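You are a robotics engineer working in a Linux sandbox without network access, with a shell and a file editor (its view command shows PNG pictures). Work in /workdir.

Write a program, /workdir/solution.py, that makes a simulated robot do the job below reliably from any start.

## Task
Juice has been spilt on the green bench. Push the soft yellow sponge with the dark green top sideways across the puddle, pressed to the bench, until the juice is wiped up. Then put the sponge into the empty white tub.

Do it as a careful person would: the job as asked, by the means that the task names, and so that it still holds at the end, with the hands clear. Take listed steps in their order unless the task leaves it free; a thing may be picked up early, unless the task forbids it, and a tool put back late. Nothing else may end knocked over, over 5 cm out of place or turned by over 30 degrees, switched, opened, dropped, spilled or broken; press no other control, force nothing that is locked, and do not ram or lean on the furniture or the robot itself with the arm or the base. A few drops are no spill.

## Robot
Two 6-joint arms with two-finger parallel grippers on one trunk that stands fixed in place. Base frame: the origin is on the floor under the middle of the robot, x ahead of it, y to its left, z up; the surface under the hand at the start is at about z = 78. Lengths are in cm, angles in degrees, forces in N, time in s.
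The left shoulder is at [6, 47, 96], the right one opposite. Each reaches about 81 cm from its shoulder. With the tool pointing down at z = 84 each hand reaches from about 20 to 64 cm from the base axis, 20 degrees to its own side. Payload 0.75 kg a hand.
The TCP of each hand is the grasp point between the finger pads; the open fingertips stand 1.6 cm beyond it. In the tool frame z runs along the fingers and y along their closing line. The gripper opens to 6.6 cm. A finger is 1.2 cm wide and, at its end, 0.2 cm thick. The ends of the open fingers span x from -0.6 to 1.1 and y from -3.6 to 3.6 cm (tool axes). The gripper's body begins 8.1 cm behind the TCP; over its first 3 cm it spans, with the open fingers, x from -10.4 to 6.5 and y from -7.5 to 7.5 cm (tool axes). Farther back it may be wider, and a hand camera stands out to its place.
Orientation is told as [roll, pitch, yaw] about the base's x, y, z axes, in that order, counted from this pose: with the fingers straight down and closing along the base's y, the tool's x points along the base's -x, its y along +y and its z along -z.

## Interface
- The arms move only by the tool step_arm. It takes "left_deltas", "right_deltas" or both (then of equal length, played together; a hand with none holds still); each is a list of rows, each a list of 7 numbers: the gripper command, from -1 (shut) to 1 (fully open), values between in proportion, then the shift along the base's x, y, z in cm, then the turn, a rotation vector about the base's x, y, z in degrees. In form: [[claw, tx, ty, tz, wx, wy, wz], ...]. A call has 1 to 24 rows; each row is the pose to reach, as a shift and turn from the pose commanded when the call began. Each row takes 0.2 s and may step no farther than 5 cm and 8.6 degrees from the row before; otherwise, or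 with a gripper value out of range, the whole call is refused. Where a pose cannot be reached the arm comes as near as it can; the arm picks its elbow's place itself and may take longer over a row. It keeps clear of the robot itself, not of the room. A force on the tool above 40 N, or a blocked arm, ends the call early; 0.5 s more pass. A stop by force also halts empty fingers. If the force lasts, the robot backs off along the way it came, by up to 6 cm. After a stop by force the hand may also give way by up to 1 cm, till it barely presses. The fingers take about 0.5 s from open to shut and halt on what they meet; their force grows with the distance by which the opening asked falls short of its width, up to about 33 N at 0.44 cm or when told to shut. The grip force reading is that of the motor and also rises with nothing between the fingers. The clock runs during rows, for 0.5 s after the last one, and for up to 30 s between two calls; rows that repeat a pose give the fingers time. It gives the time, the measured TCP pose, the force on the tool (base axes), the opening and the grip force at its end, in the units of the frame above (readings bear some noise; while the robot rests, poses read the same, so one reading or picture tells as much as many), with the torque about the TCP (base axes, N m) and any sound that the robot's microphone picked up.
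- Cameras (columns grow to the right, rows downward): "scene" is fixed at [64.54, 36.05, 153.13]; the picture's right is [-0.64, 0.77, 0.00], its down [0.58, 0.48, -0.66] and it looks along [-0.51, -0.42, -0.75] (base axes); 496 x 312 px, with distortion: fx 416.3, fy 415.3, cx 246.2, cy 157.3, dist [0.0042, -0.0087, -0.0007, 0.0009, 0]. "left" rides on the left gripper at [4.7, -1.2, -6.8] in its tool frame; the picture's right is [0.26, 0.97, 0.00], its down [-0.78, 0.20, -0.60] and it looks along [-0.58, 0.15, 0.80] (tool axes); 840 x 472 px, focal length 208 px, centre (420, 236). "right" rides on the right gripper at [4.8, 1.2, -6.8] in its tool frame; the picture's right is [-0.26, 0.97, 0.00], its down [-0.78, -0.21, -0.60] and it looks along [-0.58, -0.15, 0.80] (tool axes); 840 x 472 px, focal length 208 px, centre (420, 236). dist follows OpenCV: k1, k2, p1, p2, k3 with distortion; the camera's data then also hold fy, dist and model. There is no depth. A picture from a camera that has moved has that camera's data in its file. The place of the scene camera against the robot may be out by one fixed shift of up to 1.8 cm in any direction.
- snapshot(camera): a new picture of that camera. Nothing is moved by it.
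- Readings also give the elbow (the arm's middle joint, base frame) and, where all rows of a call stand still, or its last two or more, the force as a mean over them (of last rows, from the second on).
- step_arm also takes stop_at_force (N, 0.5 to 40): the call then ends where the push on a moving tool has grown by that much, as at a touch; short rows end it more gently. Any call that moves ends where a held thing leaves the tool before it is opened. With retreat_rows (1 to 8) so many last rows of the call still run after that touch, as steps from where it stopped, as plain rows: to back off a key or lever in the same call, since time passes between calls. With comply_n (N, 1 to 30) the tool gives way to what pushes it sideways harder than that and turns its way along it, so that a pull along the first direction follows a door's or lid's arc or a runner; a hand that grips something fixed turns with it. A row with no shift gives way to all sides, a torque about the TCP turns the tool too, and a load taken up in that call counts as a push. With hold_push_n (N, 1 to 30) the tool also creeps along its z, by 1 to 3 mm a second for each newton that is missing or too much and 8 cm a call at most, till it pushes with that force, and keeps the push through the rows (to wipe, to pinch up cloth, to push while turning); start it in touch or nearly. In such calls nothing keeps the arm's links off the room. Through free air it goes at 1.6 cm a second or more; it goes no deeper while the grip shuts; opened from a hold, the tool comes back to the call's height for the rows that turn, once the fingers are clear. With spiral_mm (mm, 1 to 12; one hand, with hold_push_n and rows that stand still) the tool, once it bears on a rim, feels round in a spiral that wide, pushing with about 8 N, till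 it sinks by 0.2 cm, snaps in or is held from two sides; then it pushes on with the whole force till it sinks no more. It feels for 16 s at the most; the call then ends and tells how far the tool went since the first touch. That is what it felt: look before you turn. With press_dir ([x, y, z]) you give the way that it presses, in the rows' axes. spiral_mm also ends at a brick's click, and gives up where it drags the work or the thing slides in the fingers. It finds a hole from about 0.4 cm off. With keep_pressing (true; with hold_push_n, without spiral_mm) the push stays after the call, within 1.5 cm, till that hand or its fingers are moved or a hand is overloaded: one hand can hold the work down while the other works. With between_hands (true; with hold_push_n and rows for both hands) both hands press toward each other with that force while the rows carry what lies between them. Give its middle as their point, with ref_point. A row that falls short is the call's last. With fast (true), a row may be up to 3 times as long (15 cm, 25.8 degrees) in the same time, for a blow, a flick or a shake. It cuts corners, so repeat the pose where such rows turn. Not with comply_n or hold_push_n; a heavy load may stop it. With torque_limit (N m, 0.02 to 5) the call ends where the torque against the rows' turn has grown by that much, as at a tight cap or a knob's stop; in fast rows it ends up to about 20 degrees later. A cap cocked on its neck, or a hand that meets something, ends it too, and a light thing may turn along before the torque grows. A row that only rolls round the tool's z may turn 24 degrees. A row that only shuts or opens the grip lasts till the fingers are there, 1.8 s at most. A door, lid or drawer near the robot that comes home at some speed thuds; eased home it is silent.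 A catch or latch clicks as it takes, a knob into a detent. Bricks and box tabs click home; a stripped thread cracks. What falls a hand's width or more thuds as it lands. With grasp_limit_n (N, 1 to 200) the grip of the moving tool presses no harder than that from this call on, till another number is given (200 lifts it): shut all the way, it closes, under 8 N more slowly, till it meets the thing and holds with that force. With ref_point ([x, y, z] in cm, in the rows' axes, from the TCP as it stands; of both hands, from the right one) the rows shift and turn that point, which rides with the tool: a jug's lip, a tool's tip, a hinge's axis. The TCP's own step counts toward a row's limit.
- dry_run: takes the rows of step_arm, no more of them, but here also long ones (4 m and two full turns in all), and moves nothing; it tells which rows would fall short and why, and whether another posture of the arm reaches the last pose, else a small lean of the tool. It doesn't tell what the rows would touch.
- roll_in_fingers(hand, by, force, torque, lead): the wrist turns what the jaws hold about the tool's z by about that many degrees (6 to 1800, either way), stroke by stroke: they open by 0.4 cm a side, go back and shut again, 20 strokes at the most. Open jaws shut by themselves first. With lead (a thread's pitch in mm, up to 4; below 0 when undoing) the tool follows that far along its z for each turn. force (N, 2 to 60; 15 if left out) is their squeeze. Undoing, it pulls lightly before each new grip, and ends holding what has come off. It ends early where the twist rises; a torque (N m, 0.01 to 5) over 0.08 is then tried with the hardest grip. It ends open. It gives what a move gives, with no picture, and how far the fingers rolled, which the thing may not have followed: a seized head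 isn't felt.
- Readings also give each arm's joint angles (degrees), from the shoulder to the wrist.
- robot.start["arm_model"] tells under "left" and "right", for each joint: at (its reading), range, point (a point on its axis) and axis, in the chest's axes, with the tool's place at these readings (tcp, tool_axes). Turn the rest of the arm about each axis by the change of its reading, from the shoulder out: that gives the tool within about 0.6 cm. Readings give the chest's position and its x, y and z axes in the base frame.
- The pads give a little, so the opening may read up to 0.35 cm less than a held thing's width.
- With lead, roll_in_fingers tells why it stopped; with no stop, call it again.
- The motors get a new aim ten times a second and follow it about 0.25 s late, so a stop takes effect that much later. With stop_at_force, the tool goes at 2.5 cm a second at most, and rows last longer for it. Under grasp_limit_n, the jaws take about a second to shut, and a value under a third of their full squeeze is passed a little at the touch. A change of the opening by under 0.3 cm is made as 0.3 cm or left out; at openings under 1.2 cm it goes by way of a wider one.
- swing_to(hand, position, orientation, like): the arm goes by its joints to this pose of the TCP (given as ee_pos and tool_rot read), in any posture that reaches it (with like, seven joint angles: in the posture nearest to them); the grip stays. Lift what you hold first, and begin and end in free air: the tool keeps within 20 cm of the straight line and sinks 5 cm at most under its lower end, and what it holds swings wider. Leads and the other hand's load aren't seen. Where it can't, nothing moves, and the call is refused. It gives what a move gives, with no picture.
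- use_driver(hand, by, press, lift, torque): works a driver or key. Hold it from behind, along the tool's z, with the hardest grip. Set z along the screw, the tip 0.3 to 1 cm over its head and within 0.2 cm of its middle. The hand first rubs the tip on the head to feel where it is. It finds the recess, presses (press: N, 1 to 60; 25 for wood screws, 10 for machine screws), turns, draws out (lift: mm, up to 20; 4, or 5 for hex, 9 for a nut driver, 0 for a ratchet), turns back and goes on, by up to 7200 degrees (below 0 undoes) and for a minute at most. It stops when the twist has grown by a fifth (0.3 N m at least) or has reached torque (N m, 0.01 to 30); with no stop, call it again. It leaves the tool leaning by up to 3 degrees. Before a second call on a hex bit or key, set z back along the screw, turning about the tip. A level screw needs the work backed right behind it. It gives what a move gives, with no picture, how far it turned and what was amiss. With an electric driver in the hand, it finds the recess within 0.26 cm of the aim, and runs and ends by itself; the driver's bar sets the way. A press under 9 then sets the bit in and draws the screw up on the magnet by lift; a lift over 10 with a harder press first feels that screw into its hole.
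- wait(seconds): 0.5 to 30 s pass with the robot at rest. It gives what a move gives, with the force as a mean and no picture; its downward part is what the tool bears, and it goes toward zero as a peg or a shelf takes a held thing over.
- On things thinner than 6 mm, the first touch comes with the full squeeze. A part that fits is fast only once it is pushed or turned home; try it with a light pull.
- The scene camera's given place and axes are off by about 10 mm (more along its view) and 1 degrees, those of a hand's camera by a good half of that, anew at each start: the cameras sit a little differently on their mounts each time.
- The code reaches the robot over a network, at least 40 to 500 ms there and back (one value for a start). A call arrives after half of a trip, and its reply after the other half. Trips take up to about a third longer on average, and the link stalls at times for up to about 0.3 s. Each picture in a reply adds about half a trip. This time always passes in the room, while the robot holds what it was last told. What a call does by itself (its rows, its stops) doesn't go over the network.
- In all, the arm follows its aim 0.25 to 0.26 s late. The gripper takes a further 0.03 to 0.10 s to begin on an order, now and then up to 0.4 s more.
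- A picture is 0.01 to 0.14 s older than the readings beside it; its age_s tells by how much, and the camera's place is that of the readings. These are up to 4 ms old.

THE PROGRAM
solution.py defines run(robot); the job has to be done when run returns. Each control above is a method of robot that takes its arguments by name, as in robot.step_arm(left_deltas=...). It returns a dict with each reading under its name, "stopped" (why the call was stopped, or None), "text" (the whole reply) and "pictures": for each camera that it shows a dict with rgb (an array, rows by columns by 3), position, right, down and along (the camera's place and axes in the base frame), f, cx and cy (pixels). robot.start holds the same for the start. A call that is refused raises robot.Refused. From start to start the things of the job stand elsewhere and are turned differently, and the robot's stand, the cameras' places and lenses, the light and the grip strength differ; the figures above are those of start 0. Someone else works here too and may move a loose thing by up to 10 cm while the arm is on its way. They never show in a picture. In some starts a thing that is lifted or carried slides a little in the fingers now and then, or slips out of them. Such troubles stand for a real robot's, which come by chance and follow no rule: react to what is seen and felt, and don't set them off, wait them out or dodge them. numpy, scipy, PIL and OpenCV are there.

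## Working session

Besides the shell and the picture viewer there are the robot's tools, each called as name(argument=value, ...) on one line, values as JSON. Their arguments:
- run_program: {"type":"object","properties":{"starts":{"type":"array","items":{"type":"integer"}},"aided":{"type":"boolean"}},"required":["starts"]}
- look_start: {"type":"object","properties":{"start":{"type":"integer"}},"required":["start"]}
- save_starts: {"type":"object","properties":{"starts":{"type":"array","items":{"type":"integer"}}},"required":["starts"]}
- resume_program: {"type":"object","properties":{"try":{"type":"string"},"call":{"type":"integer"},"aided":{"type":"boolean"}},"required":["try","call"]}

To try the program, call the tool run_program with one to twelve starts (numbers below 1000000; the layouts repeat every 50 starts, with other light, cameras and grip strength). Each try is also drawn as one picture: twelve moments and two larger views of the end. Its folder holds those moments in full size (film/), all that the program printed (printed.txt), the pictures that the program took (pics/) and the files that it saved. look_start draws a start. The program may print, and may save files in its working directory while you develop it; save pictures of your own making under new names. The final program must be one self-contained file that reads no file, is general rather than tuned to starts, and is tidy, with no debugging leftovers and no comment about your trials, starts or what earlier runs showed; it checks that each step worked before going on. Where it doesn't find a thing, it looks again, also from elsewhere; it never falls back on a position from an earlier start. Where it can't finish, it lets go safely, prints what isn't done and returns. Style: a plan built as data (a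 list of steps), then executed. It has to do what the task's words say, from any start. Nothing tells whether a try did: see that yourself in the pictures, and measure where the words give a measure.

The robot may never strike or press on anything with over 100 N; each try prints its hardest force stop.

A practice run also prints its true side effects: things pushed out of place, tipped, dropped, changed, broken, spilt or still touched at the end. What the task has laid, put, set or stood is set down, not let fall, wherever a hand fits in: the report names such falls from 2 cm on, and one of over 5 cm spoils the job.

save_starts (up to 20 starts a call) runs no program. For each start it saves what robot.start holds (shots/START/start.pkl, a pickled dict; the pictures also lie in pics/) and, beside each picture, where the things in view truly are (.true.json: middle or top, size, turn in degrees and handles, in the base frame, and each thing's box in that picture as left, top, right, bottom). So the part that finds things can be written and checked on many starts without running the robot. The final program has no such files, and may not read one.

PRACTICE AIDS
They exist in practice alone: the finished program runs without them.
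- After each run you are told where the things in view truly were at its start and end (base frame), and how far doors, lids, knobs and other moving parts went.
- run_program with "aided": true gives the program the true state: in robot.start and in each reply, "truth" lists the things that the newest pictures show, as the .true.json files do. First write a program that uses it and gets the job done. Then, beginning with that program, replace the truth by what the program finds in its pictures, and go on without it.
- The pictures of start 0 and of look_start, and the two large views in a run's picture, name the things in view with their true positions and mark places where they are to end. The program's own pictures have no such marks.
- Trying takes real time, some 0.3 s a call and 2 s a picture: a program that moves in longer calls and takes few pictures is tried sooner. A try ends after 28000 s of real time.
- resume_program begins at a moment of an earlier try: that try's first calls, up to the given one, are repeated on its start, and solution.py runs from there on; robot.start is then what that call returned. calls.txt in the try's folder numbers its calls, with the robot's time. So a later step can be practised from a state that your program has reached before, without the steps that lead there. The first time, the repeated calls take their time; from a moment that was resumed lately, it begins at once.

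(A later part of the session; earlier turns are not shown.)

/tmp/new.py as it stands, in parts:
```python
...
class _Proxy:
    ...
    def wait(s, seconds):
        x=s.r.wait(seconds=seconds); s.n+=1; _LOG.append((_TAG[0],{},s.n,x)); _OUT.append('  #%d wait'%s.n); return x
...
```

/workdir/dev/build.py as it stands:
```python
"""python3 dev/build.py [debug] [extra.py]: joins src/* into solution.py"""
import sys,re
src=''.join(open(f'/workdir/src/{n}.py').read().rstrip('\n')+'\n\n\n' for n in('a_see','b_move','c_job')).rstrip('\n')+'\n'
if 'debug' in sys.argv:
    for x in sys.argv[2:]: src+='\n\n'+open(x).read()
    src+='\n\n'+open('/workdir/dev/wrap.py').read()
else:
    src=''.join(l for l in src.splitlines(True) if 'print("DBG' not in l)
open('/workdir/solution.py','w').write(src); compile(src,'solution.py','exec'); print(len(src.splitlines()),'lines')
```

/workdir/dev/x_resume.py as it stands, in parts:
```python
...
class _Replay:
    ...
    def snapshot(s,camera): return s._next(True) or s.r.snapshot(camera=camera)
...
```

View /workdir/dev/m0.png

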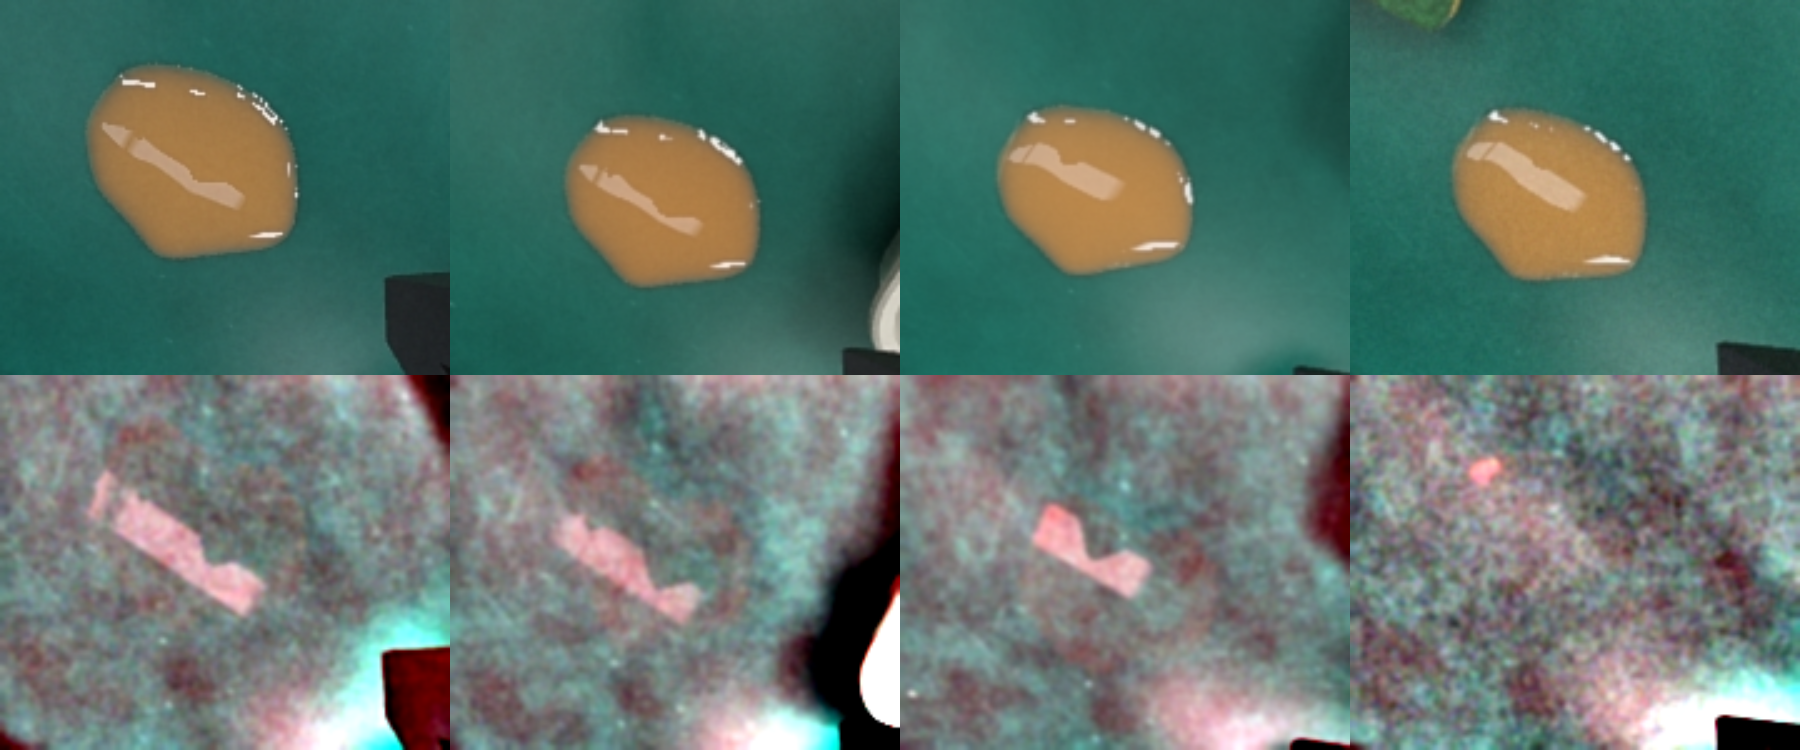

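```bash
cd /workdir; sed -n 52,80p runs/050_start1125/calls.txt | cut -c1-200; cat > solution.py <<'E'
def run(robot):
    for seconds in (5, 5, 10, 20, 30):
        robot.snapshot(camera="right")
        robot.wait(seconds=seconds)
    robot.snapshot(camera="right")
E
```

```text
52 70.1 s step_arm
53 70.1 s snapshot
54 71.2 s step_arm
55 72.4 s step_arm
56 73.6 s step_arm
57 74.9 s step_arm
58 75.0 s snapshot
59 76.8 s step_arm
60 79.0 s step_arm
61 79.0 s snapshot
62 79.1 s snapshot
63 81.8 s step_arm
64 83.7 s step_arm
65 83.8 s snapshot
66 84.1 s snapshot
67 85.9 s step_arm
68 86.0 s snapshot
69 88.5 s step_arm
70 88.5 s snapshot
71 89.6 s step_arm
72 89.6 s snapshot
73 91.0 s step_arm
74 92.1 s step_arm
75 93.5 s step_arm
76 94.5 s step_arm
77 95.7 s step_arm
78 97.7 s step_arm
79 97.7 s snapshot
80 98.9 s step_arm
```

resume_program(try="050_start1125", call=73)

```text
start 1125: the program ran to its end; ended at 164 s after 11 calls; force stops 0; side effects: none; picture: runs/051_start1125/film.png
truly, at the start (base frame, cm): sponge middle [34.9, -26.4, 79.6]; spare tub middle [38.9, 14.2, 80.7], turned 75.0 degrees; hinge lug middle [54.2, 14.3, 79.8], turned 56.0 degrees; hinge lug middle [54.4, 13.1, 78.6], turned 59.0 degrees; rubber stamp middle [54.0, -25.0, 81.9], turned -90.0 degrees; hinge lug middle [54.2, 16.0, 79.4], turned -39.0 degrees; hinge lug middle [54.8, 20.5, 79.2], turned 116.0 degrees; hinge lug middle [55.8, 15.7, 79.2], turned 178.0 degrees; hinge lug middle [55.7, 17.9, 79.2], turned 125.0 degrees; hinge lug middle [55.8, 21.1, 80.1], turned -62.0 degrees; hinge lug middle [57.9, 13.1, 79.2], turned -18.0 degrees; ink pad middle [54.6, -39.0, 78.9], turned 90.0 degrees; hinge lug middle [59.0, 12.7, 79.5], turned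 93.0 degrees; hinge lug middle [54.7, 22.3, 78.6], turned -112.0 degrees; hinge lug middle [58.1, 17.4, 80.3], turned -43.0 degrees; hinge lug middle [58.4, 16.5, 79.4], turned 1.0 degrees
truly, at the end (base frame, cm): sponge middle [33.3, -1.0, 79.6]; spare tub middle [38.9, 14.2, 80.7], turned 75.0 degrees; hinge lug middle [54.4, 13.1, 78.6], turned 59.0 degrees; hinge lug middle [54.2, 14.3, 79.8], turned 56.0 degrees; rubber stamp middle [54.0, -25.0, 81.9], turned -90.0 degrees; hinge lug middle [54.2, 16.0, 79.4], turned -39.0 degrees; white paper scrap middle [59.5, 4.5, 78.1], its own corners [[63.5, 3.6, 78.0], [61.4, 8.1, 78.0], [55.5, 5.4, 78.0], [57.6, 0.9, 78.0]], 100% lying open; hinge lug middle [55.8, 15.7, 79.2], turned 178.0 degrees; hinge lug middle [57.9, 13.1, 79.2], turned -18.0 degrees; hinge lug middle [59.0, 12.7, 79.5], turned 93.0 degrees; ink pad middle [54.6, -39.0, 78.9], turned 90.0 degrees; hinge lug middle [55.7, 17.9, 79.2], turned 125.0 degrees; hinge lug middle [54.8, 20.5, 79.2], turned 116.0 degrees; hinge lug middle [58.4, 16.5, 79.4], turned 1.0 degrees; hinge lug middle [59.0, 13.1, 79.8], turned 178.0 degrees; hinge lug middle [60.6, 12.3, 79.7], turned 99.0 degrees
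truly, parts that move: ink pad lid turns from 0 (shut) to 180 (open) degrees: 180 at the start, 180 to 180 on the way, 180 at the end
```

```bash
cd /workdir; python3 dev/build.py; cmp solution.py dev/keep/v8_clean.py; ls runs/051_start1125/pics; cat > dev/film.py <<'E'
import cv2,numpy as np,sys,glob
ims=[]
for f in sys.argv[1:]:
    B=cv2.imread(f)[40:190,340:520]
    g=cv2.GaussianBlur(np.float32(B),(0,0),1.0); d=g-cv2.GaussianBlur(g,(0,0),15)
    ims.append(cv2.resize(np.uint8((128+12*d).clip(0,255)),None,fx=1.6,fy=1.6)); cv2.putText(ims[-1],f.split('start')[-1].replace('/pics/',' ')[:9],(3,16),0,0.6,(0,255,255),1)
while len(ims)%6: ims.append(np.zeros_like(ims[0]))
cv2.imwrite('dev/m0.png',np.vstack([np.hstack(ims[k:k+6]) for k in range(0,len(ims),6)]))
E
python3 dev/film.py runs/051_start1125/pics/*_right.png; tail -12 runs/051_start1125/calls.txt
```

```text
1147 lines
089_right.json
089_right.png
092_right.json
092_right.png
095_right.json
095_right.png
098_right.json
098_right.png
101_right.json
101_right.png
104_right.json
104_right.png
73 91.0 s step_arm
74 91.0 s snapshot
75 96.6 s wait
76 96.7 s snapshot
77 102.2 s wait
78 102.4 s snapshot
79 113.0 s wait
80 113.1 s snapshot
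81 133.7 s wait
82 133.7 s snapshot
83 164.3 s wait
84 164.3 s snapshot
```

View /workdir/dev/m0.png

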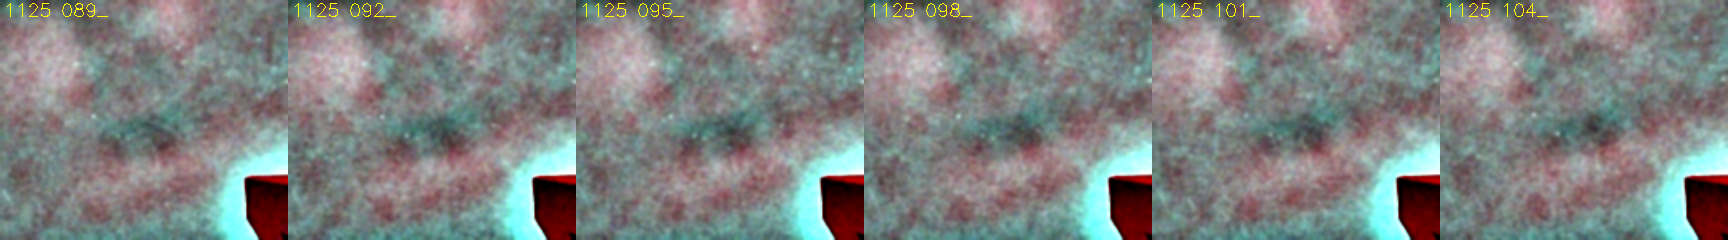

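```bash
cd /workdir; cat > solution.py <<'E'
def run(robot):
    for seconds in (5, 5, 10, 20, 30):
        robot.snapshot(camera="right")
        robot.wait(seconds=seconds)
    robot.snapshot(camera="right")
E
```

```text
(no output)
```

resume_program(try="050_start1125", call=57)

```text
start 1125: the program ran to its end; ended at 148 s after 11 calls; force stops 0; side effects: none; picture: runs/052_start1125/film.png
truly, at the start (base frame, cm): sponge middle [34.9, -26.4, 79.6]; spare tub middle [38.9, 14.2, 80.7], turned 75.0 degrees; hinge lug middle [54.2, 14.3, 79.8], turned 56.0 degrees; hinge lug middle [54.4, 13.1, 78.6], turned 59.0 degrees; rubber stamp middle [54.0, -25.0, 81.9], turned -90.0 degrees; hinge lug middle [54.2, 16.0, 79.4], turned -39.0 degrees; hinge lug middle [54.8, 20.5, 79.2], turned 116.0 degrees; hinge lug middle [55.8, 15.7, 79.2], turned 178.0 degrees; hinge lug middle [55.7, 17.9, 79.2], turned 125.0 degrees; hinge lug middle [55.8, 21.1, 80.1], turned -62.0 degrees; hinge lug middle [57.9, 13.1, 79.2], turned -18.0 degrees; ink pad middle [54.6, -39.0, 78.9], turned 90.0 degrees; hinge lug middle [59.0, 12.7, 79.5], turned 93.0 degrees; hinge lug middle [54.7, 22.3, 78.6], turned -112.0 degrees; hinge lug middle [58.1, 17.4, 80.3], turned -43.0 degrees; hinge lug middle [58.4, 16.5, 79.4], turned 1.0 degrees
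truly, at the end (base frame, cm): sponge middle [33.3, -1.0, 79.6]; spare tub middle [38.9, 14.2, 80.7], turned 75.0 degrees; rubber stamp middle [54.0, -25.0, 81.9], turned -90.0 degrees; hinge lug middle [54.7, 22.3, 78.6], turned -112.0 degrees; hinge lug middle [56.0, 24.5, 80.0], turned 118.0 degrees; hinge lug middle [55.8, 21.1, 80.1], turned -62.0 degrees; hinge lug middle [54.8, 20.5, 79.2], turned 116.0 degrees; hinge lug middle [54.4, 13.1, 78.6], turned 59.0 degrees; white paper scrap middle [59.5, 4.5, 78.1], its own corners [[63.5, 3.6, 78.0], [61.4, 8.1, 78.0], [55.5, 5.4, 78.0], [57.6, 0.9, 78.0]], 100% lying open; hinge lug middle [56.5, 23.0, 78.6], turned 100.0 degrees; hinge lug middle [59.1, 25.8, 79.8], turned -39.0 degrees; hinge lug middle [54.2, 14.3, 79.8], turned 56.0 degrees; hinge lug middle [56.8, 20.2, 78.5], turned -178.0 degrees; hinge lug middle [54.2, 16.0, 79.4], turned -39.0 degrees; turquoise parts tub middle [59.7, 20.8, 81.7], turned 82.0 degrees; hinge lug middle [55.7, 17.9, 79.2], turned 125.0 degrees
truly, parts that move: ink pad lid turns from 0 (shut) to 180 (open) degrees: 180 at the start, 180 to 180 on the way, 180 at the end
```

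```bash
cd /workdir; python3 dev/build.py; cmp solution.py dev/keep/v8_clean.py; python3 dev/film.py runs/052_start1125/pics/*_right.png; tail -12 runs/052_start1125/calls.txt
```

```text
1147 lines
57 74.9 s step_arm
58 75.0 s snapshot
59 80.6 s wait
60 80.6 s snapshot
61 86.2 s wait
62 86.3 s snapshot
63 96.9 s wait
64 96.9 s snapshot
65 117.5 s wait
66 117.6 s snapshot
67 148.2 s wait
68 148.2 s snapshot
```

View /workdir/dev/m0.png

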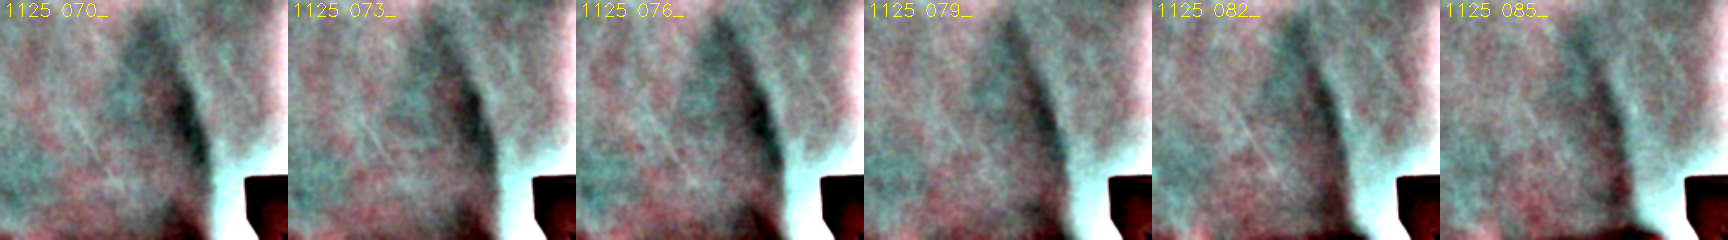

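```bash
cd /workdir; cat > solution.py <<'E'
def run(robot):
    for seconds in (5, 5, 10, 20, 30):
        robot.snapshot(camera="right")
        robot.wait(seconds=seconds)
    robot.snapshot(camera="right")
E
```

```text
(no output)
```

resume_program(try="050_start1125", call=60)

```text
start 1125: the program ran to its end; ended at 152 s after 11 calls; force stops 0; side effects: none; picture: runs/053_start1125/film.png
truly, at the start (base frame, cm): sponge middle [34.9, -26.4, 79.6]; spare tub middle [38.9, 14.2, 80.7], turned 75.0 degrees; hinge lug middle [54.2, 14.3, 79.8], turned 56.0 degrees; hinge lug middle [54.4, 13.1, 78.6], turned 59.0 degrees; rubber stamp middle [54.0, -25.0, 81.9], turned -90.0 degrees; hinge lug middle [54.2, 16.0, 79.4], turned -39.0 degrees; hinge lug middle [54.8, 20.5, 79.2], turned 116.0 degrees; hinge lug middle [55.8, 15.7, 79.2], turned 178.0 degrees; hinge lug middle [55.7, 17.9, 79.2], turned 125.0 degrees; hinge lug middle [55.8, 21.1, 80.1], turned -62.0 degrees; hinge lug middle [57.9, 13.1, 79.2], turned -18.0 degrees; ink pad middle [54.6, -39.0, 78.9], turned 90.0 degrees; hinge lug middle [59.0, 12.7, 79.5], turned 93.0 degrees; hinge lug middle [54.7, 22.3, 78.6], turned -112.0 degrees; hinge lug middle [58.1, 17.4, 80.3], turned -43.0 degrees; hinge lug middle [58.4, 16.5, 79.4], turned 1.0 degrees
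truly, at the end (base frame, cm): sponge middle [33.3, -1.0, 79.6]; spare tub middle [38.9, 14.2, 80.7], turned 75.0 degrees; rubber stamp middle [54.0, -25.0, 81.9], turned -90.0 degrees; white paper scrap middle [59.5, 4.5, 78.1], its own corners [[63.5, 3.6, 78.0], [61.4, 8.1, 78.0], [55.5, 5.4, 78.0], [57.6, 0.9, 78.0]], 100% lying open; hinge lug middle [54.7, 22.3, 78.6], turned -112.0 degrees; hinge lug middle [56.0, 24.5, 80.0], turned 118.0 degrees; hinge lug middle [54.4, 13.1, 78.6], turned 59.0 degrees; hinge lug middle [55.8, 21.1, 80.1], turned -62.0 degrees; hinge lug middle [54.8, 20.5, 79.2], turned 116.0 degrees; hinge lug middle [56.5, 23.0, 78.6], turned 100.0 degrees; hinge lug middle [59.0, 12.7, 79.5], turned 93.0 degrees; hinge lug middle [54.2, 14.3, 79.8], turned 56.0 degrees; hinge lug middle [58.6, 28.5, 78.5], turned -130.0 degrees; hinge lug middle [59.1, 25.8, 79.8], turned -39.0 degrees; hinge lug middle [60.6, 12.3, 79.7], turned 99.0 degrees; hinge lug middle [57.9, 13.1, 79.2], turned -18.0 degrees
```

```bash
cd /workdir; python3 dev/build.py; cmp solution.py dev/keep/v8_clean.py; python3 dev/film.py runs/053_start1125/pics/*_right.png; sed -n 30,50p runs/053_start1125/calls.txt | tr '\n' ';'
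```

```text
1147 lines
30 33.6 s step_arm;31 34.6 s step_arm;32 34.6 s snapshot;33 38.1 s step_arm;34 38.2 s snapshot;35 39.6 s step_arm;36 41.4 s step_arm;37 41.4 s snapshot;38 45.6 s step_arm;39 47.6 s step_arm;40 47.6 s snapshot;41 52.0 s step_arm;42 54.0 s step_arm;43 54.0 s snapshot;44 58.8 s step_arm;45 60.8 s step_arm;46 61.7 s step_arm;47 62.5 s step_arm;48 62.5 s snapshot;49 65.8 s step_arm;50 67.1 s step_arm;
```

View /workdir/dev/m0.png

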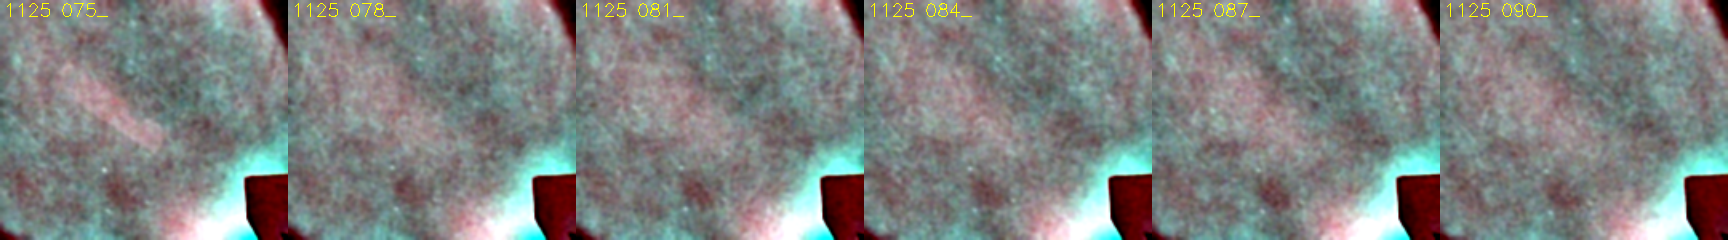

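run_program(starts=[2011,2012,2015,2016,2017,2018,2019,2020,2021,2022,2023,2024])

```text
start 2011: the program ran to its end; ended at 150 s after 94 calls; force stops 0; side effects: none; picture: runs/054_start2011/film.png
truly, at the start (base frame, cm): sponge middle [40.3, -33.1, 79.6]; spare tub middle [30.0, 17.5, 80.7], turned -72.0 degrees; rubber stamp middle [54.0, -25.0, 81.9], turned -90.0 degrees; ink pad middle [54.6, -39.0, 78.9], turned 90.0 degrees; hinge lug middle [59.0, 13.1, 79.8], turned 178.0 degrees; hinge lug middle [56.8, 20.2, 78.5], turned -178.0 degrees; hinge lug middle [59.7, 14.7, 79.8], turned 20.0 degrees; white paper scrap middle [59.5, 4.5, 78.1], its own corners [[63.5, 3.6, 78.0], [61.4, 8.1, 78.0], [55.5, 5.4, 78.0], [57.6, 0.9, 78.0]], 100% lying open; hinge lug middle [56.0, 24.5, 80.0], turned 118.0 degrees; ink pad lid middle [62.0, -39.0, 79.5], turned to 180.0 degrees (shut 0.0, open 180.0); hinge lug middle [56.5, 23.0, 78.6], turned 100.0 degrees; hinge lug middle [58.9, 17.6, 78.6], turned 169.0 degrees; turquoise parts tub middle [59.7, 20.8, 81.7], turned 82.0 degrees; hinge lug middle [58.8, 19.7, 79.6], turned -165.0 degrees; hinge lug middle [58.4, 20.8, 79.2], turned -86.0 degrees; hinge lug middle [59.4, 20.1, 79.2], turned -164.0 degrees
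truly, at the end (base frame, cm): sponge middle [30.2, 17.0, 80.0]; spare tub middle [30.0, 17.5, 80.7], turned -72.0 degrees; rubber stamp middle [54.0, -25.0, 81.9], turned -90.0 degrees; hinge lug middle [56.0, 29.8, 78.9], turned -92.0 degrees; ink pad middle [54.6, -39.0, 78.9], turned 90.0 degrees; turquoise parts tub middle [59.7, 20.8, 81.7], turned 82.0 degrees; hinge lug middle [60.6, 29.2, 79.8], turned -125.0 degrees; hinge lug middle [60.7, 27.4, 79.7], turned 171.0 degrees; hinge lug middle [62.5, 24.9, 79.8], turned -13.0 degrees; hinge lug middle [62.2, 22.6, 79.3], turned -129.0 degrees; hinge lug middle [59.7, 44.6, 79.3], turned 98.0 degrees; hinge lug middle [63.4, 25.5, 78.6], turned -75.0 degrees; hinge lug middle [60.9, 41.8, 79.0], turned 142.0 degrees; hinge lug middle [63.1, 40.8, 79.2], turned 4.0 degrees; hinge lug middle [63.5, 37.3, 78.9], turned -169.0 degrees; ink pad lid middle [62.0, -39.0, 79.5], turned to 180.0 degrees (shut 0.0, open 180.0)
truly, parts that move: ink pad lid turns from 0 (shut) to 180 (open) degrees: 180 at the start, 180 to 180 on the way, 180 at the end
The juice is wiped up and the sponge is in the tub.

start 2012: the program ran to its end; ended at 135 s after 104 calls; force stops 0; side effects: none; picture: runs/054_start2012/film.png
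truly, at the start (base frame, cm): sponge middle [36.8, -31.7, 79.6]; spare tub middle [44.6, 6.6, 80.7], turned 4.0 degrees; rubber stamp middle [59.0, -25.0, 81.9], turned -90.0 degrees; hinge lug middle [59.8, 20.5, 79.2], turned 116.0 degrees; ink pad middle [59.6, -39.0, 78.9], turned 90.0 degrees; hinge lug middle [59.2, 25.0, 79.7], turned 165.0 degrees
truly, at the end (base frame, cm): sponge middle [45.3, 6.9, 80.0]; spare tub middle [44.5, 6.7, 80.7], turned 4.0 degrees; rubber stamp middle [59.0, -25.0, 81.9], turned -90.0 degrees; hinge lug middle [61.0, 29.8, 78.9], turned -92.0 degrees; hinge lug middle [59.2, 25.0, 79.7], turned 165.0 degrees; hinge lug middle [60.6, 26.7, 79.9], turned -76.0 degrees; hinge lug middle [61.0, 24.5, 80.0], turned 118.0 degrees; hinge lug middle [59.8, 20.5, 79.2], turned 116.0 degrees; ink pad middle [59.6, -39.0, 78.9], turned 90.0 degrees; hinge lug middle [61.4, 25.0, 79.2], turned -140.0 degrees; hinge lug middle [61.5, 23.0, 78.6], turned 100.0 degrees; hinge lug middle [63.5, 28.6, 78.5], turned -130.0 degrees; hinge lug middle [64.0, 25.8, 79.8], turned -39.0 degrees; hinge lug middle [61.8, 20.2, 78.5], turned -178.0 degrees; turquoise parts tub middle [64.7, 20.8, 81.7], turned 82.0 degrees; hinge lug middle [65.0, 24.4, 79.4], turned -65.0 degrees
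truly, parts that move: ink pad lid turns from 0 (shut) to 180 (open) degrees: 180 at the start, 180 to 180 on the way, 180 at the end
The juice is wiped up and the sponge is in the tub.

start 2015: the program ran to its end; ended at 151 s after 101 calls; force stops 0; side effects: none; picture: runs/054_start2015/film.png
truly, at the start (base frame, cm): sponge middle [32.2, -15.9, 79.6]; spare tub middle [31.7, 14.6, 80.7], turned -67.0 degrees; rubber stamp middle [54.0, -20.0, 81.9], turned -90.0 degrees; hinge lug middle [54.2, 21.0, 79.4], turned -39.0 degrees; hinge lug middle [54.8, 25.5, 79.2], turned 116.0 degrees; hinge lug middle [55.7, 22.9, 79.2], turned 125.0 degrees; hinge lug middle [55.8, 26.1, 80.1], turned -62.0 degrees; hinge lug middle [54.7, 27.3, 78.6], turned -112.0 degrees; hinge lug middle [58.1, 22.4, 80.3], turned -43.0 degrees; hinge lug middle [59.0, 17.7, 79.5], turned 93.0 degrees; hinge lug middle [58.4, 21.5, 79.4], turned 1.0 degrees; hinge lug middle [54.2, 30.0, 79.7], turned 165.0 degrees; hinge lug middle [56.8, 25.2, 78.5], turned -178.0 degrees; hinge lug middle [56.0, 29.5, 80.0], turned 118.0 degrees; hinge lug middle [59.0, 18.1, 79.8], turned 178.0 degrees; hinge lug middle [59.7, 19.7, 79.8], turned 20.0 degrees
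truly, at the end (base frame, cm): sponge middle [32.1, 13.8, 80.0]; spare tub middle [31.7, 14.6, 80.7], turned -67.0 degrees; hinge lug middle [54.2, 30.0, 79.7], turned 165.0 degrees; hinge lug middle [54.7, 27.3, 78.6], turned -112.0 degrees; hinge lug middle [54.8, 25.5, 79.2], turned 116.0 degrees; hinge lug middle [55.8, 26.1, 80.1], turned -62.0 degrees; hinge lug middle [56.0, 29.5, 80.0], turned 118.0 degrees; hinge lug middle [56.0, 34.8, 78.9], turned -92.0 degrees; hinge lug middle [55.6, 31.7, 79.9], turned -76.0 degrees; hinge lug middle [54.2, 21.0, 79.4], turned -39.0 degrees; rubber stamp middle [54.0, -20.0, 81.9], turned -90.0 degrees; ink pad middle [54.6, -34.0, 78.9], turned 90.0 degrees; hinge lug middle [56.5, 28.0, 78.6], turned 100.0 degrees; hinge lug middle [56.4, 30.0, 79.2], turned -140.0 degrees; hinge lug middle [55.7, 22.9, 79.2], turned 125.0 degrees; hinge lug middle [56.8, 25.2, 78.5], turned -178.0 degrees
truly, parts that move: ink pad lid turns from 0 (shut) to 180 (open) degrees: 180 at the start, 180 to 180 on the way, 180 at the end
The juice is wiped up and the sponge is in the tub.

start 2016: the program ran to its end; ended at 137 s after 99 calls; force stops 0; side effects: none; picture: runs/054_start2016/film.png
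truly, at the start (base frame, cm): sponge middle [37.2, -24.1, 79.6]; spare tub middle [32.1, 16.6, 80.7], turned -55.0 degrees; hinge lug middle [54.2, 14.4, 79.8], turned 56.0 degrees; hinge lug middle [54.4, 13.1, 78.6], turned 59.0 degrees; hinge lug middle [54.2, 16.0, 79.4], turned -39.0 degrees; hinge lug middle [54.8, 20.5, 79.2], turned 116.0 degrees; hinge lug middle [55.7, 17.9, 79.2], turned 125.0 degrees; hinge lug middle [55.8, 21.1, 80.1], turned -62.0 degrees; hinge lug middle [54.7, 22.3, 78.6], turned -112.0 degrees; hinge lug middle [59.0, 12.7, 79.5], turned 93.0 degrees; hinge lug middle [58.1, 17.5, 80.3], turned -43.0 degrees; hinge lug middle [58.4, 16.6, 79.4], turned 1.0 degrees; hinge lug middle [59.0, 13.2, 79.8], turned 178.0 degrees; hinge lug middle [56.8, 20.2, 78.5], turned -178.0 degrees; hinge lug middle [54.2, 25.0, 79.7], turned 165.0 degrees; hinge lug middle [56.0, 24.5, 80.0], turned 118.0 degrees
truly, at the end (base frame, cm): sponge middle [32.8, 15.8, 80.0]; spare tub middle [32.1, 16.6, 80.7], turned -55.0 degrees; rubber stamp middle [54.0, -25.0, 81.9], turned -90.0 degrees; hinge lug middle [54.2, 25.0, 79.7], turned 165.0 degrees; hinge lug middle [56.0, 29.8, 78.9], turned -92.0 degrees; hinge lug middle [54.7, 22.3, 78.6], turned -112.0 degrees; hinge lug middle [55.6, 26.7, 79.9], turned -76.0 degrees; hinge lug middle [55.8, 21.1, 80.1], turned -62.0 degrees; hinge lug middle [56.0, 24.5, 80.0], turned 118.0 degrees; hinge lug middle [54.8, 20.5, 79.2], turned 116.0 degrees; ink pad middle [54.6, -39.0, 78.9], turned 90.0 degrees; hinge lug middle [56.5, 23.0, 78.6], turned 100.0 degrees; hinge lug middle [56.4, 25.0, 79.2], turned -140.0 degrees; hinge lug middle [54.2, 16.0, 79.4], turned -39.0 degrees; hinge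 lug middle [54.2, 14.4, 79.8], turned 56.0 degrees; hinge lug middle [56.8, 20.2, 78.5], turned -178.0 degrees
truly, parts that move: ink pad lid turns from 0 (shut) to 180 (open) degrees: 180 at the start, 180 to 180 on the way, 180 at the end
The juice is wiped up and the sponge is in the tub.

start 2017: the program ran to its end; ended at 138 s after 100 calls; force stops 0; side effects: none; picture: runs/054_start2017/film.png
truly, at the start (base frame, cm): sponge middle [37.7, -18.2, 79.6]; spare tub middle [31.2, 15.5, 80.7], turned -147.0 degrees; rubber stamp middle [54.0, -20.0, 81.9], turned -90.0 degrees; ink pad middle [54.6, -34.0, 78.9], turned 90.0 degrees; ink pad lid middle [62.0, -34.0, 79.5], turned to 180.0 degrees (shut 0.0, open 180.0); hinge lug middle [58.1, 22.4, 80.3], turned -43.0 degrees; white paper scrap middle [59.5, 9.5, 78.1], its own corners [[63.5, 8.6, 78.0], [61.4, 13.1, 78.0], [55.5, 10.4, 78.0], [57.6, 5.9, 78.0]], 100% lying open; hinge lug middle [59.0, 18.1, 79.8], turned 178.0 degrees; hinge lug middle [59.7, 19.7, 79.8], turned 20.0 degrees
truly, at the end (base frame, cm): sponge middle [32.4, 16.7, 80.0]; spare tub middle [31.2, 15.5, 80.7], turned -147.0 degrees; hinge lug middle [56.0, 34.8, 78.9], turned -92.0 degrees; ink pad middle [54.6, -34.0, 78.9], turned 90.0 degrees; rubber stamp middle [54.0, -20.0, 81.9], turned -90.0 degrees; turquoise parts tub middle [59.7, 25.8, 81.7], turned 82.0 degrees; hinge lug middle [59.4, 25.1, 79.2], turned -164.0 degrees; hinge lug middle [60.0, 29.4, 79.4], turned -65.0 degrees; hinge lug middle [60.1, 31.3, 79.2], turned -72.0 degrees; hinge lug middle [60.6, 34.2, 79.8], turned -125.0 degrees; hinge lug middle [60.7, 32.4, 79.7], turned 171.0 degrees; hinge lug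 middle [62.5, 29.9, 79.8], turned -13.0 degrees; hinge lug middle [62.2, 27.6, 79.3], turned -129.0 degrees; hinge lug middle [62.1, 26.6, 78.6], turned -129.0 degrees; hinge lug middle [63.4, 30.5, 78.6], turned -75.0 degrees; ink pad lid middle [62.0, -34.0, 79.5], turned to 180.0 degrees (shut 0.0, open 180.0)
truly, parts that move: ink pad lid turns from 0 (shut) to 180 (open) degrees: 180 at the start, 180 to 180 on the way, 180 at the end
The juice is wiped up and the sponge is in the tub.

start 2018: the program ran to its end; ended at 144 s after 100 calls; force stops 0; side effects: none; picture: runs/054_start2018/film.png
truly, at the start (base frame, cm): sponge middle [28.8, -19.9, 79.6]; spare tub middle [40.2, 17.1, 80.7], turned 95.0 degrees; hinge lug middle [54.4, 18.1, 78.6], turned 59.0 degrees; hinge lug middle [54.2, 19.3, 79.8], turned 56.0 degrees; hinge lug middle [54.2, 21.0, 79.4], turned -39.0 degrees; hinge lug middle [55.8, 20.7, 79.2], turned 178.0 degrees; hinge lug middle [57.9, 18.1, 79.2], turned -18.0 degrees; hinge lug middle [55.7, 22.9, 79.2], turned 125.0 degrees; hinge lug middle [54.8, 25.5, 79.2], turned 116.0 degrees; white paper scrap middle [59.5, 9.5, 78.1], its own corners [[63.5, 8.6, 78.0], [61.4, 13.1, 78.0], [55.5, 10.4, 78.0], [57.6, 5.9, 78.0]], 100% lying open; hinge lug middle [55.8, 26.1, 80.1], turned -62.0 degrees; hinge lug middle [59.0, 18.1, 79.8], turned 178.0 degrees; hinge lug middle [58.4, 21.5, 79.4], turned 1.0 degrees; hinge lug middle [58.1, 22.4, 80.3], turned -43.0 degrees; hinge lug middle [59.7, 19.7, 79.8], turned 20.0 degrees; hinge lug middle [54.7, 27.3, 78.6], turned -112.0 degrees
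truly, at the end (base frame, cm): sponge middle [40.1, 16.8, 80.0]; spare tub middle [40.2, 17.1, 80.7], turned 95.0 degrees; hinge lug middle [54.2, 30.0, 79.7], turned 165.0 degrees; hinge lug middle [54.7, 27.3, 78.6], turned -112.0 degrees; hinge lug middle [54.8, 25.5, 79.2], turned 116.0 degrees; hinge lug middle [55.8, 26.1, 80.1], turned -62.0 degrees; hinge lug middle [56.0, 29.5, 80.0], turned 118.0 degrees; hinge lug middle [55.6, 31.7, 79.9], turned -76.0 degrees; hinge lug middle [56.0, 34.8, 78.9], turned -92.0 degrees; ink pad middle [54.6, -34.0, 78.9], turned 90.0 degrees; rubber stamp middle [54.0, -20.0, 81.9], turned -90.0 degrees; hinge lug middle [54.2, 21.0, 79.4], turned -39.0 degrees; hinge lug middle [56.5, 28.0, 78.6], turned 100.0 degrees; hinge lug middle [54.2, 19.3, 79.8], turned 56.0 degrees; hinge lug middle [56.4, 30.0, 79.2], turned -140.0 degrees; hinge lug middle [56.8, 25.2, 78.5], turned -178.0 degrees
truly, parts that move: ink pad lid turns from 0 (shut) to 180 (open) degrees: 180 at the start, 180 to 180 on the way, 180 at the end
The juice is wiped up and the sponge is in the tub.

start 2019: the program ran to its end; ended at 140 s after 103 calls; force stops 0; side effects: none; picture: runs/054_start2019/film.png
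truly, at the start (base frame, cm): sponge middle [42.0, -20.5, 79.6]; spare tub middle [36.3, 16.0, 80.7], turned -134.0 degrees; rubber stamp middle [54.0, -20.0, 81.9], turned -90.0 degrees; ink pad middle [54.6, -34.0, 78.9], turned 90.0 degrees; ink pad lid middle [62.0, -34.0, 79.5], turned to 180.0 degrees (shut 0.0, open 180.0); white paper scrap middle [59.5, 9.5, 78.1], its own corners [[63.5, 8.6, 78.0], [61.4, 13.1, 78.0], [55.5, 10.4, 78.0], [57.6, 5.9, 78.0]], 100% lying open; hinge lug middle [58.1, 22.4, 80.3], turned -43.0 degrees; hinge lug middle [59.0, 18.1, 79.8], turned 178.0 degrees; hinge lug middle [59.7, 19.7, 79.8], turned 20.0 degrees; hinge lug middle [58.9, 22.6, 78.6], turned 169.0 degrees; hinge lug middle [56.0, 29.5, 80.0], turned 118.0 degrees; turquoise parts tub middle [59.7, 25.8, 81.7], turned 82.0 degrees; hinge lug middle [58.8, 24.7, 79.6], turned -165.0 degrees; hinge lug middle [62.2, 18.5, 78.5], turned 28.0 degrees
truly, at the end (base frame, cm): sponge middle [37.2, 16.7, 80.0]; spare tub middle [36.3, 16.0, 80.7], turned -134.0 degrees; ink pad middle [54.6, -34.0, 78.9], turned 90.0 degrees; rubber stamp middle [54.0, -20.0, 81.9], turned -90.0 degrees; hinge lug middle [56.8, 25.2, 78.5], turned -178.0 degrees; hinge lug middle [59.1, 30.8, 79.8], turned -39.0 degrees; turquoise parts tub middle [59.7, 25.8, 81.7], turned 82.0 degrees; hinge lug middle [58.6, 33.5, 78.5], turned -130.0 degrees; hinge lug middle [58.4, 25.8, 79.2], turned -86.0 degrees; hinge lug middle [59.4, 25.1, 79.2], turned -164.0 degrees; hinge lug middle [60.0, 29.4, 79.4], turned -65.0 degrees; hinge lug middle [60.1, 31.3, 79.2], turned -72.0 degrees; hinge lug middle [60.7, 32.4, 79.7], turned 171.0 degrees; hinge lug middle [60.6, 34.2, 79.8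], turned -125.0 degrees; hinge lug middle [62.5, 29.9, 79.8], turned -13.0 degrees; hinge lug middle [62.2, 27.6, 79.3], turned -129.0 degrees
truly, parts that move: ink pad lid turns from 0 (shut) to 180 (open) degrees: 180 at the start, 180 to 180 on the way, 180 at the end
The juice is wiped up and the sponge is in the tub.

start 2020: the program ran to its end; ended at 132 s after 95 calls; force stops 0; side effects: none; picture: runs/054_start2020/film.png
truly, at the start (base frame, cm): sponge middle [34.9, -33.5, 79.6]; spare tub middle [38.6, 23.3, 80.7], turned 15.0 degrees; hinge lug middle [58.1, 17.4, 80.3], turned -43.0 degrees; hinge lug middle [59.0, 12.7, 79.5], turned 93.0 degrees; hinge lug middle [58.4, 16.5, 79.4], turned 1.0 degrees; hinge lug middle [59.0, 13.1, 79.8], turned 178.0 degrees; hinge lug middle [59.7, 14.7, 79.8], turned 20.0 degrees; turquoise parts tub middle [59.7, 20.8, 81.7], turned 82.0 degrees; hinge lug middle [58.9, 17.6, 78.6], turned 169.0 degrees; hinge lug middle [60.6, 12.3, 79.7], turned 99.0 degrees; white paper scrap middle [59.5, 4.5, 78.1], its own corners [[63.5, 3.6, 78.0], [61.4, 8.1, 78.0], [55.5, 5.4, 78.0], [57.6, 0.9, 78.0]], 100% lying open; hinge lug middle [58.8, 19.7, 79.6], turned -165.0 degrees; hinge lug middle [58.4, 20.8, 79.2], turned -86.0 degrees; hinge lug middle [59.4, 20.1, 79.2], turned -164.0 degrees; hinge lug middle [62.2, 13.5, 78.5], turned 28.0 degrees; hinge lug middle [63.1, 11.8, 78.6], turned 111.0 degrees
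truly, at the end (base frame, cm): sponge middle [39.2, 23.7, 80.0]; spare tub middle [38.6, 23.3, 80.7], turned 15.0 degrees; rubber stamp middle [54.0, -25.0, 81.9], turned -90.0 degrees; ink pad middle [54.6, -39.0, 78.9], turned 90.0 degrees; turquoise parts tub middle [59.7, 20.8, 81.7], turned 82.0 degrees; hinge lug middle [60.0, 24.4, 79.4], turned -65.0 degrees; hinge lug middle [58.4, 20.8, 79.2], turned -86.0 degrees; hinge lug middle [58.1, 17.4, 80.3], turned -43.0 degrees; hinge lug middle [59.4, 20.1, 79.2], turned -164.0 degrees; hinge lug middle [58.8, 19.7, 79.6], turned -165.0 degrees; hinge lug middle [62.5, 24.9, 79.8], turned -13.0 degrees; hinge lug middle [58.9, 17.6, 78.6], turned 169.0 degrees; hinge lug middle [58.4, 16.5, 79.4], turned 1.0 degrees; hinge lug middle [62.2, 22.6, 79.3], turned -129.0 degrees; hinge lug middle [62.1, 21.6, 78.6], turned -129.0 degrees; hinge lug middle [59.7, 44.6, 79.3], turned 98.0 degrees
truly, parts that move: ink pad lid turns from 0 (shut) to 180 (open) degrees: 180 at the start, 180 to 180 on the way, 180 at the end
The juice is wiped up and the sponge is in the tub.

start 2021: the program ran to its end; ended at 130 s after 98 calls; force stops 0; side effects: none; picture: runs/054_start2021/film.png
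truly, at the start (base frame, cm): sponge middle [34.2, -15.4, 79.6]; spare tub middle [41.4, 19.1, 80.7], turned 86.0 degrees; rubber stamp middle [59.0, -20.0, 81.9], turned -90.0 degrees; hinge lug middle [59.2, 19.3, 79.8], turned 56.0 degrees; hinge lug middle [59.4, 18.1, 78.6], turned 59.0 degrees; hinge lug middle [59.2, 21.0, 79.4], turned -39.0 degrees; hinge lug middle [59.8, 25.5, 79.2], turned 116.0 degrees; hinge lug middle [60.8, 26.1, 80.1], turned -62.0 degrees; hinge lug middle [60.7, 22.9, 79.2], turned 125.0 degrees; hinge lug middle [60.8, 20.7, 79.2], turned 178.0 degrees; hinge lug middle [63.1, 22.4, 80.3], turned -43.0 degrees; hinge lug middle [62.9, 18.1, 79.2], turned -18.0 degrees; ink pad middle [59.6, -34.0, 78.9], turned 90.0 degrees; hinge lug middle [63.4, 21.5, 79.4], turned 1.0 degrees; hinge lug middle [64.0, 17.7, 79.5], turned 93.0 degrees; turquoise parts tub middle [64.7, 25.8, 81.7], turned 82.0 degrees
truly, at the end (base frame, cm): sponge middle [41.1, 18.2, 80.0]; spare tub middle [41.4, 19.1, 80.7], turned 86.0 degrees; hinge lug middle [59.8, 25.5, 79.2], turned 116.0 degrees; hinge lug middle [60.8, 26.1, 80.1], turned -62.0 degrees; hinge lug middle [59.2, 21.0, 79.4], turned -39.0 degrees; rubber stamp middle [59.0, -20.0, 81.9], turned -90.0 degrees; ink pad middle [59.6, -34.0, 78.9], turned 90.0 degrees; hinge lug middle [59.2, 19.3, 79.8], turned 56.0 degrees; hinge lug middle [60.7, 22.9, 79.2], turned 125.0 degrees; hinge lug middle [64.1, 30.8, 79.8], turned -39.0 degrees; turquoise parts tub middle [64.7, 25.8, 81.7], turned 82.0 degrees; hinge lug middle [59.4, 18.1, 78.6], turned 59.0 degrees; hinge lug middle [63.1, 22.4, 80.3], turned -43.0 degrees; hinge lug middle [60.8, 20.7, 79.2], turned 178.0 degrees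; hinge lug middle [65.0, 29.4, 79.4], turned -65.0 degrees; hinge lug middle [63.4, 21.5, 79.4], turned 1.0 degrees
truly, parts that move: ink pad lid turns from 0 (shut) to 180 (open) degrees: 180 at the start, 180 to 180 on the way, 180 at the end
The juice is wiped up and the sponge is in the tub.

start 2022: the program ran to its end; ended at 141 s after 100 calls; force stops 0; side effects: none; picture: runs/054_start2022/film.png
truly, at the start (base frame, cm): sponge middle [44.9, -19.8, 79.6]; spare tub middle [41.4, 22.0, 80.7], turned -54.0 degrees; rubber stamp middle [59.0, -20.0, 81.9], turned -90.0 degrees; hinge lug middle [64.0, 18.1, 79.8], turned 178.0 degrees; hinge lug middle [64.7, 19.7, 79.8], turned 20.0 degrees; white paper scrap middle [64.5, 9.5, 78.1], its own corners [[68.5, 8.6, 78.0], [66.4, 13.1, 78.0], [60.5, 10.4, 78.0], [62.6, 5.9, 78.0]], 100% lying open; hinge lug middle [65.6, 17.3, 79.7], turned 99.0 degrees; hinge lug middle [63.9, 22.6, 78.6], turned 169.0 degrees; turquoise parts tub middle [64.7, 25.8, 81.7], turned 82.0 degrees; hinge lug middle [64.4, 25.1, 79.2], turned -164.0 degrees; hinge lug middle [67.2, 18.5, 78.5], turned 28.0 degrees; ink pad middle [59.6, -34.0, 78.9], turned 90.0 degrees; hinge lug middle [68.1, 16.8, 78.6], turned 111.0 degrees; hinge lug middle [68.3, 18.0, 79.4], turned 173.0 degrees; hinge lug middle [68.1, 25.1, 79.3], turned -24.0 degrees; hinge lug middle [68.8, 22.2, 79.4], turned -37.0 degrees
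truly, at the end (base frame, cm): sponge middle [42.1, 20.9, 80.0]; spare tub middle [41.4, 22.0, 80.7], turned -54.0 degrees; rubber stamp middle [59.0, -20.0, 81.9], turned -90.0 degrees; ink pad middle [59.6, -34.0, 78.9], turned 90.0 degrees; turquoise parts tub middle [64.7, 25.8, 81.7], turned 82.0 degrees; hinge lug middle [63.1, 22.4, 80.3], turned -43.0 degrees; hinge lug middle [63.4, 21.5, 79.4], turned 1.0 degrees; hinge lug middle [63.8, 24.7, 79.6], turned -165.0 degrees; hinge lug middle [63.9, 22.6, 78.6], turned 169.0 degrees; hinge lug middle [62.9, 18.1, 79.2], turned -18.0 degrees; hinge lug middle [64.7, 19.7, 79.8], turned 20.0 degrees; hinge lug middle [64.0, 18.1, 79.8], turned 178.0 degrees; hinge lug middle [64.0, 17.7, 79.5], turned 93.0 degrees; hinge lug middle [68.1, 25.1, 79.3], turned -24.0 degrees; ink pad lid middle [67.0, -34.0, 79.5], turned to 180.0 degrees (shut 0.0, open 180.0); hinge lug middle [65.6, 17.3, 79.7], turned 99.0 degrees
truly, parts that move: ink pad lid turns from 0 (shut) to 180 (open) degrees: 180 at the start, 180 to 180 on the way, 180 at the end
The juice is wiped up and the sponge is in the tub.

start 2023: the program ran to its end; ended at 142 s after 101 calls; force stops 0; side effects: none; picture: runs/054_start2023/film.png
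truly, at the start (base frame, cm): sponge middle [33.0, -19.1, 79.6]; spare tub middle [34.3, 19.4, 80.7], turned -71.0 degrees; rubber stamp middle [54.0, -15.0, 81.9], turned -90.0 degrees; ink pad middle [54.6, -29.0, 78.9], turned 90.0 degrees; ink pad lid middle [62.0, -29.0, 79.5], turned to 180.0 degrees (shut 0.0, open 180.0); hinge lug middle [57.9, 23.1, 79.2], turned -18.0 degrees; hinge lug middle [59.0, 22.7, 79.5], turned 93.0 degrees; hinge lug middle [58.1, 27.4, 80.3], turned -43.0 degrees; hinge lug middle [58.4, 26.5, 79.4], turned 1.0 degrees; hinge lug middle [59.0, 23.1, 79.8], turned 178.0 degrees; hinge lug middle [59.7, 24.7, 79.8], turned 20.0 degrees; white paper scrap middle [59.5, 14.5, 78.1], its own corners [[63.5, 13.6, 78.0], [61.4, 18.1, 78.0], [55.5, 15.4, 78.0], [57.6, 10.9, 78.0]], 100% lying open; hinge lug middle [60.6, 22.3, 79.7], turned 99.0 degrees; turquoise parts tub middle [59.7, 30.8, 81.7], turned 82.0 degrees; hinge lug middle [58.9, 27.6, 78.6], turned 169.0 degrees; hinge lug middle [58.8, 29.7, 79.6], turned -165.0 degrees
truly, at the end (base frame, cm): sponge middle [34.5, 19.1, 80.0]; spare tub middle [34.3, 19.4, 80.7], turned -71.0 degrees; ink pad middle [54.6, -29.0, 78.9], turned 90.0 degrees; hinge lug middle [58.1, 27.4, 80.3], turned -43.0 degrees; turquoise parts tub middle [59.7, 30.8, 81.7], turned 82.0 degrees; hinge lug middle [58.4, 26.5, 79.4], turned 1.0 degrees; hinge lug middle [58.4, 30.8, 79.2], turned -86.0 degrees; hinge lug middle [59.1, 35.8, 79.8], turned -39.0 degrees; hinge lug middle [58.9, 27.6, 78.6], turned 169.0 degrees; hinge lug middle [58.8, 29.7, 79.6], turned -165.0 degrees; hinge lug middle [59.4, 30.1, 79.2], turned -164.0 degrees; rubber stamp middle [54.0, -15.0, 81.9],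 turned -90.0 degrees; hinge lug middle [59.7, 24.7, 79.8], turned 20.0 degrees; hinge lug middle [60.0, 34.4, 79.4], turned -65.0 degrees; hinge lug middle [60.1, 36.3, 79.2], turned -72.0 degrees; hinge lug middle [62.2, 32.6, 79.3], turned -129.0 degrees
truly, parts that move: ink pad lid turns from 0 (shut) to 180 (open) degrees: 180 at the start, 180 to 180 on the way, 180 at the end
The juice is wiped up and the sponge is in the tub.

start 2024: the program ran to its end; ended at 131 s after 104 calls; force stops 0; side effects: none; picture: runs/054_start2024/film.png
truly, at the start (base frame, cm): sponge middle [35.0, -34.5, 79.6]; spare tub middle [34.6, 13.3, 80.7], turned 156.0 degrees; rubber stamp middle [54.0, -25.0, 81.9], turned -90.0 degrees; hinge lug middle [54.8, 20.5, 79.2], turned 116.0 degrees; white paper scrap middle [59.5, 4.5, 78.1], its own corners [[63.5, 3.6, 78.0], [61.4, 8.1, 78.0], [55.5, 5.4, 78.0], [57.6, 0.9, 78.0]], 100% lying open; hinge lug middle [59.0, 13.1, 79.8], turned 178.0 degrees; hinge lug middle [58.4, 16.5, 79.4], turned 1.0 degrees; hinge lug middle [58.1, 17.4, 80.3], turned -43.0 degrees; hinge lug middle [59.7, 14.7, 79.8], turned 20.0 degrees; hinge lug middle [56.8, 20.2, 78.5], turned -178.0 degrees; hinge lug middle [58.9, 17.6, 78.6], turned 169.0 degrees; ink pad middle [54.6, -39.0, 78.9], turned 90.0 degrees; turquoise parts tub middle [59.7, 20.8, 81.7], turned 82.0 degrees; hinge lug middle [62.2, 13.5, 78.5], turned 28.0 degrees; hinge lug middle [56.0, 24.5, 80.0], turned 118.0 degrees; hinge lug middle [56.5, 23.0, 78.6], turned 100.0 degrees
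truly, at the end (base frame, cm): sponge middle [35.1, 13.2, 80.0]; spare tub middle [34.5, 13.3, 80.7], turned 156.0 degrees; rubber stamp middle [54.0, -25.0, 81.9], turned -90.0 degrees; hinge lug middle [54.2, 25.0, 79.7], turned 165.0 degrees; hinge lug middle [56.0, 29.8, 78.9], turned -92.0 degrees; hinge lug middle [55.6, 26.7, 79.9], turned -76.0 degrees; hinge lug middle [56.0, 24.5, 80.0], turned 118.0 degrees; hinge lug middle [54.8, 20.5, 79.2], turned 116.0 degrees; ink pad middle [54.6, -39.0, 78.9], turned 90.0 degrees; hinge lug middle [56.4, 25.0, 79.2], turned -140.0 degrees; hinge lug middle [56.5, 23.0, 78.6], turned 100.0 degrees; hinge lug middle [58.6, 28.5, 78.5], turned -130.0 degrees; hinge lug middle [59.1, 25.8, 79.8], turned -39.0 degrees; hinge lug middle [56.8, 20.2, 78.5], turned -178.0 degrees; turquoise parts tub middle [59.7, 20.8, 81.7], turned 82.0 degrees; hinge lug middle [58.4, 20.8, 79.2], turned -86.0 degrees
truly, parts that move: ink pad lid turns from 0 (shut) to 180 (open) degrees: 180 at the start, 180 to 180 on the way, 180 at the end
The juice is wiped up and the sponge is in the tub.
```

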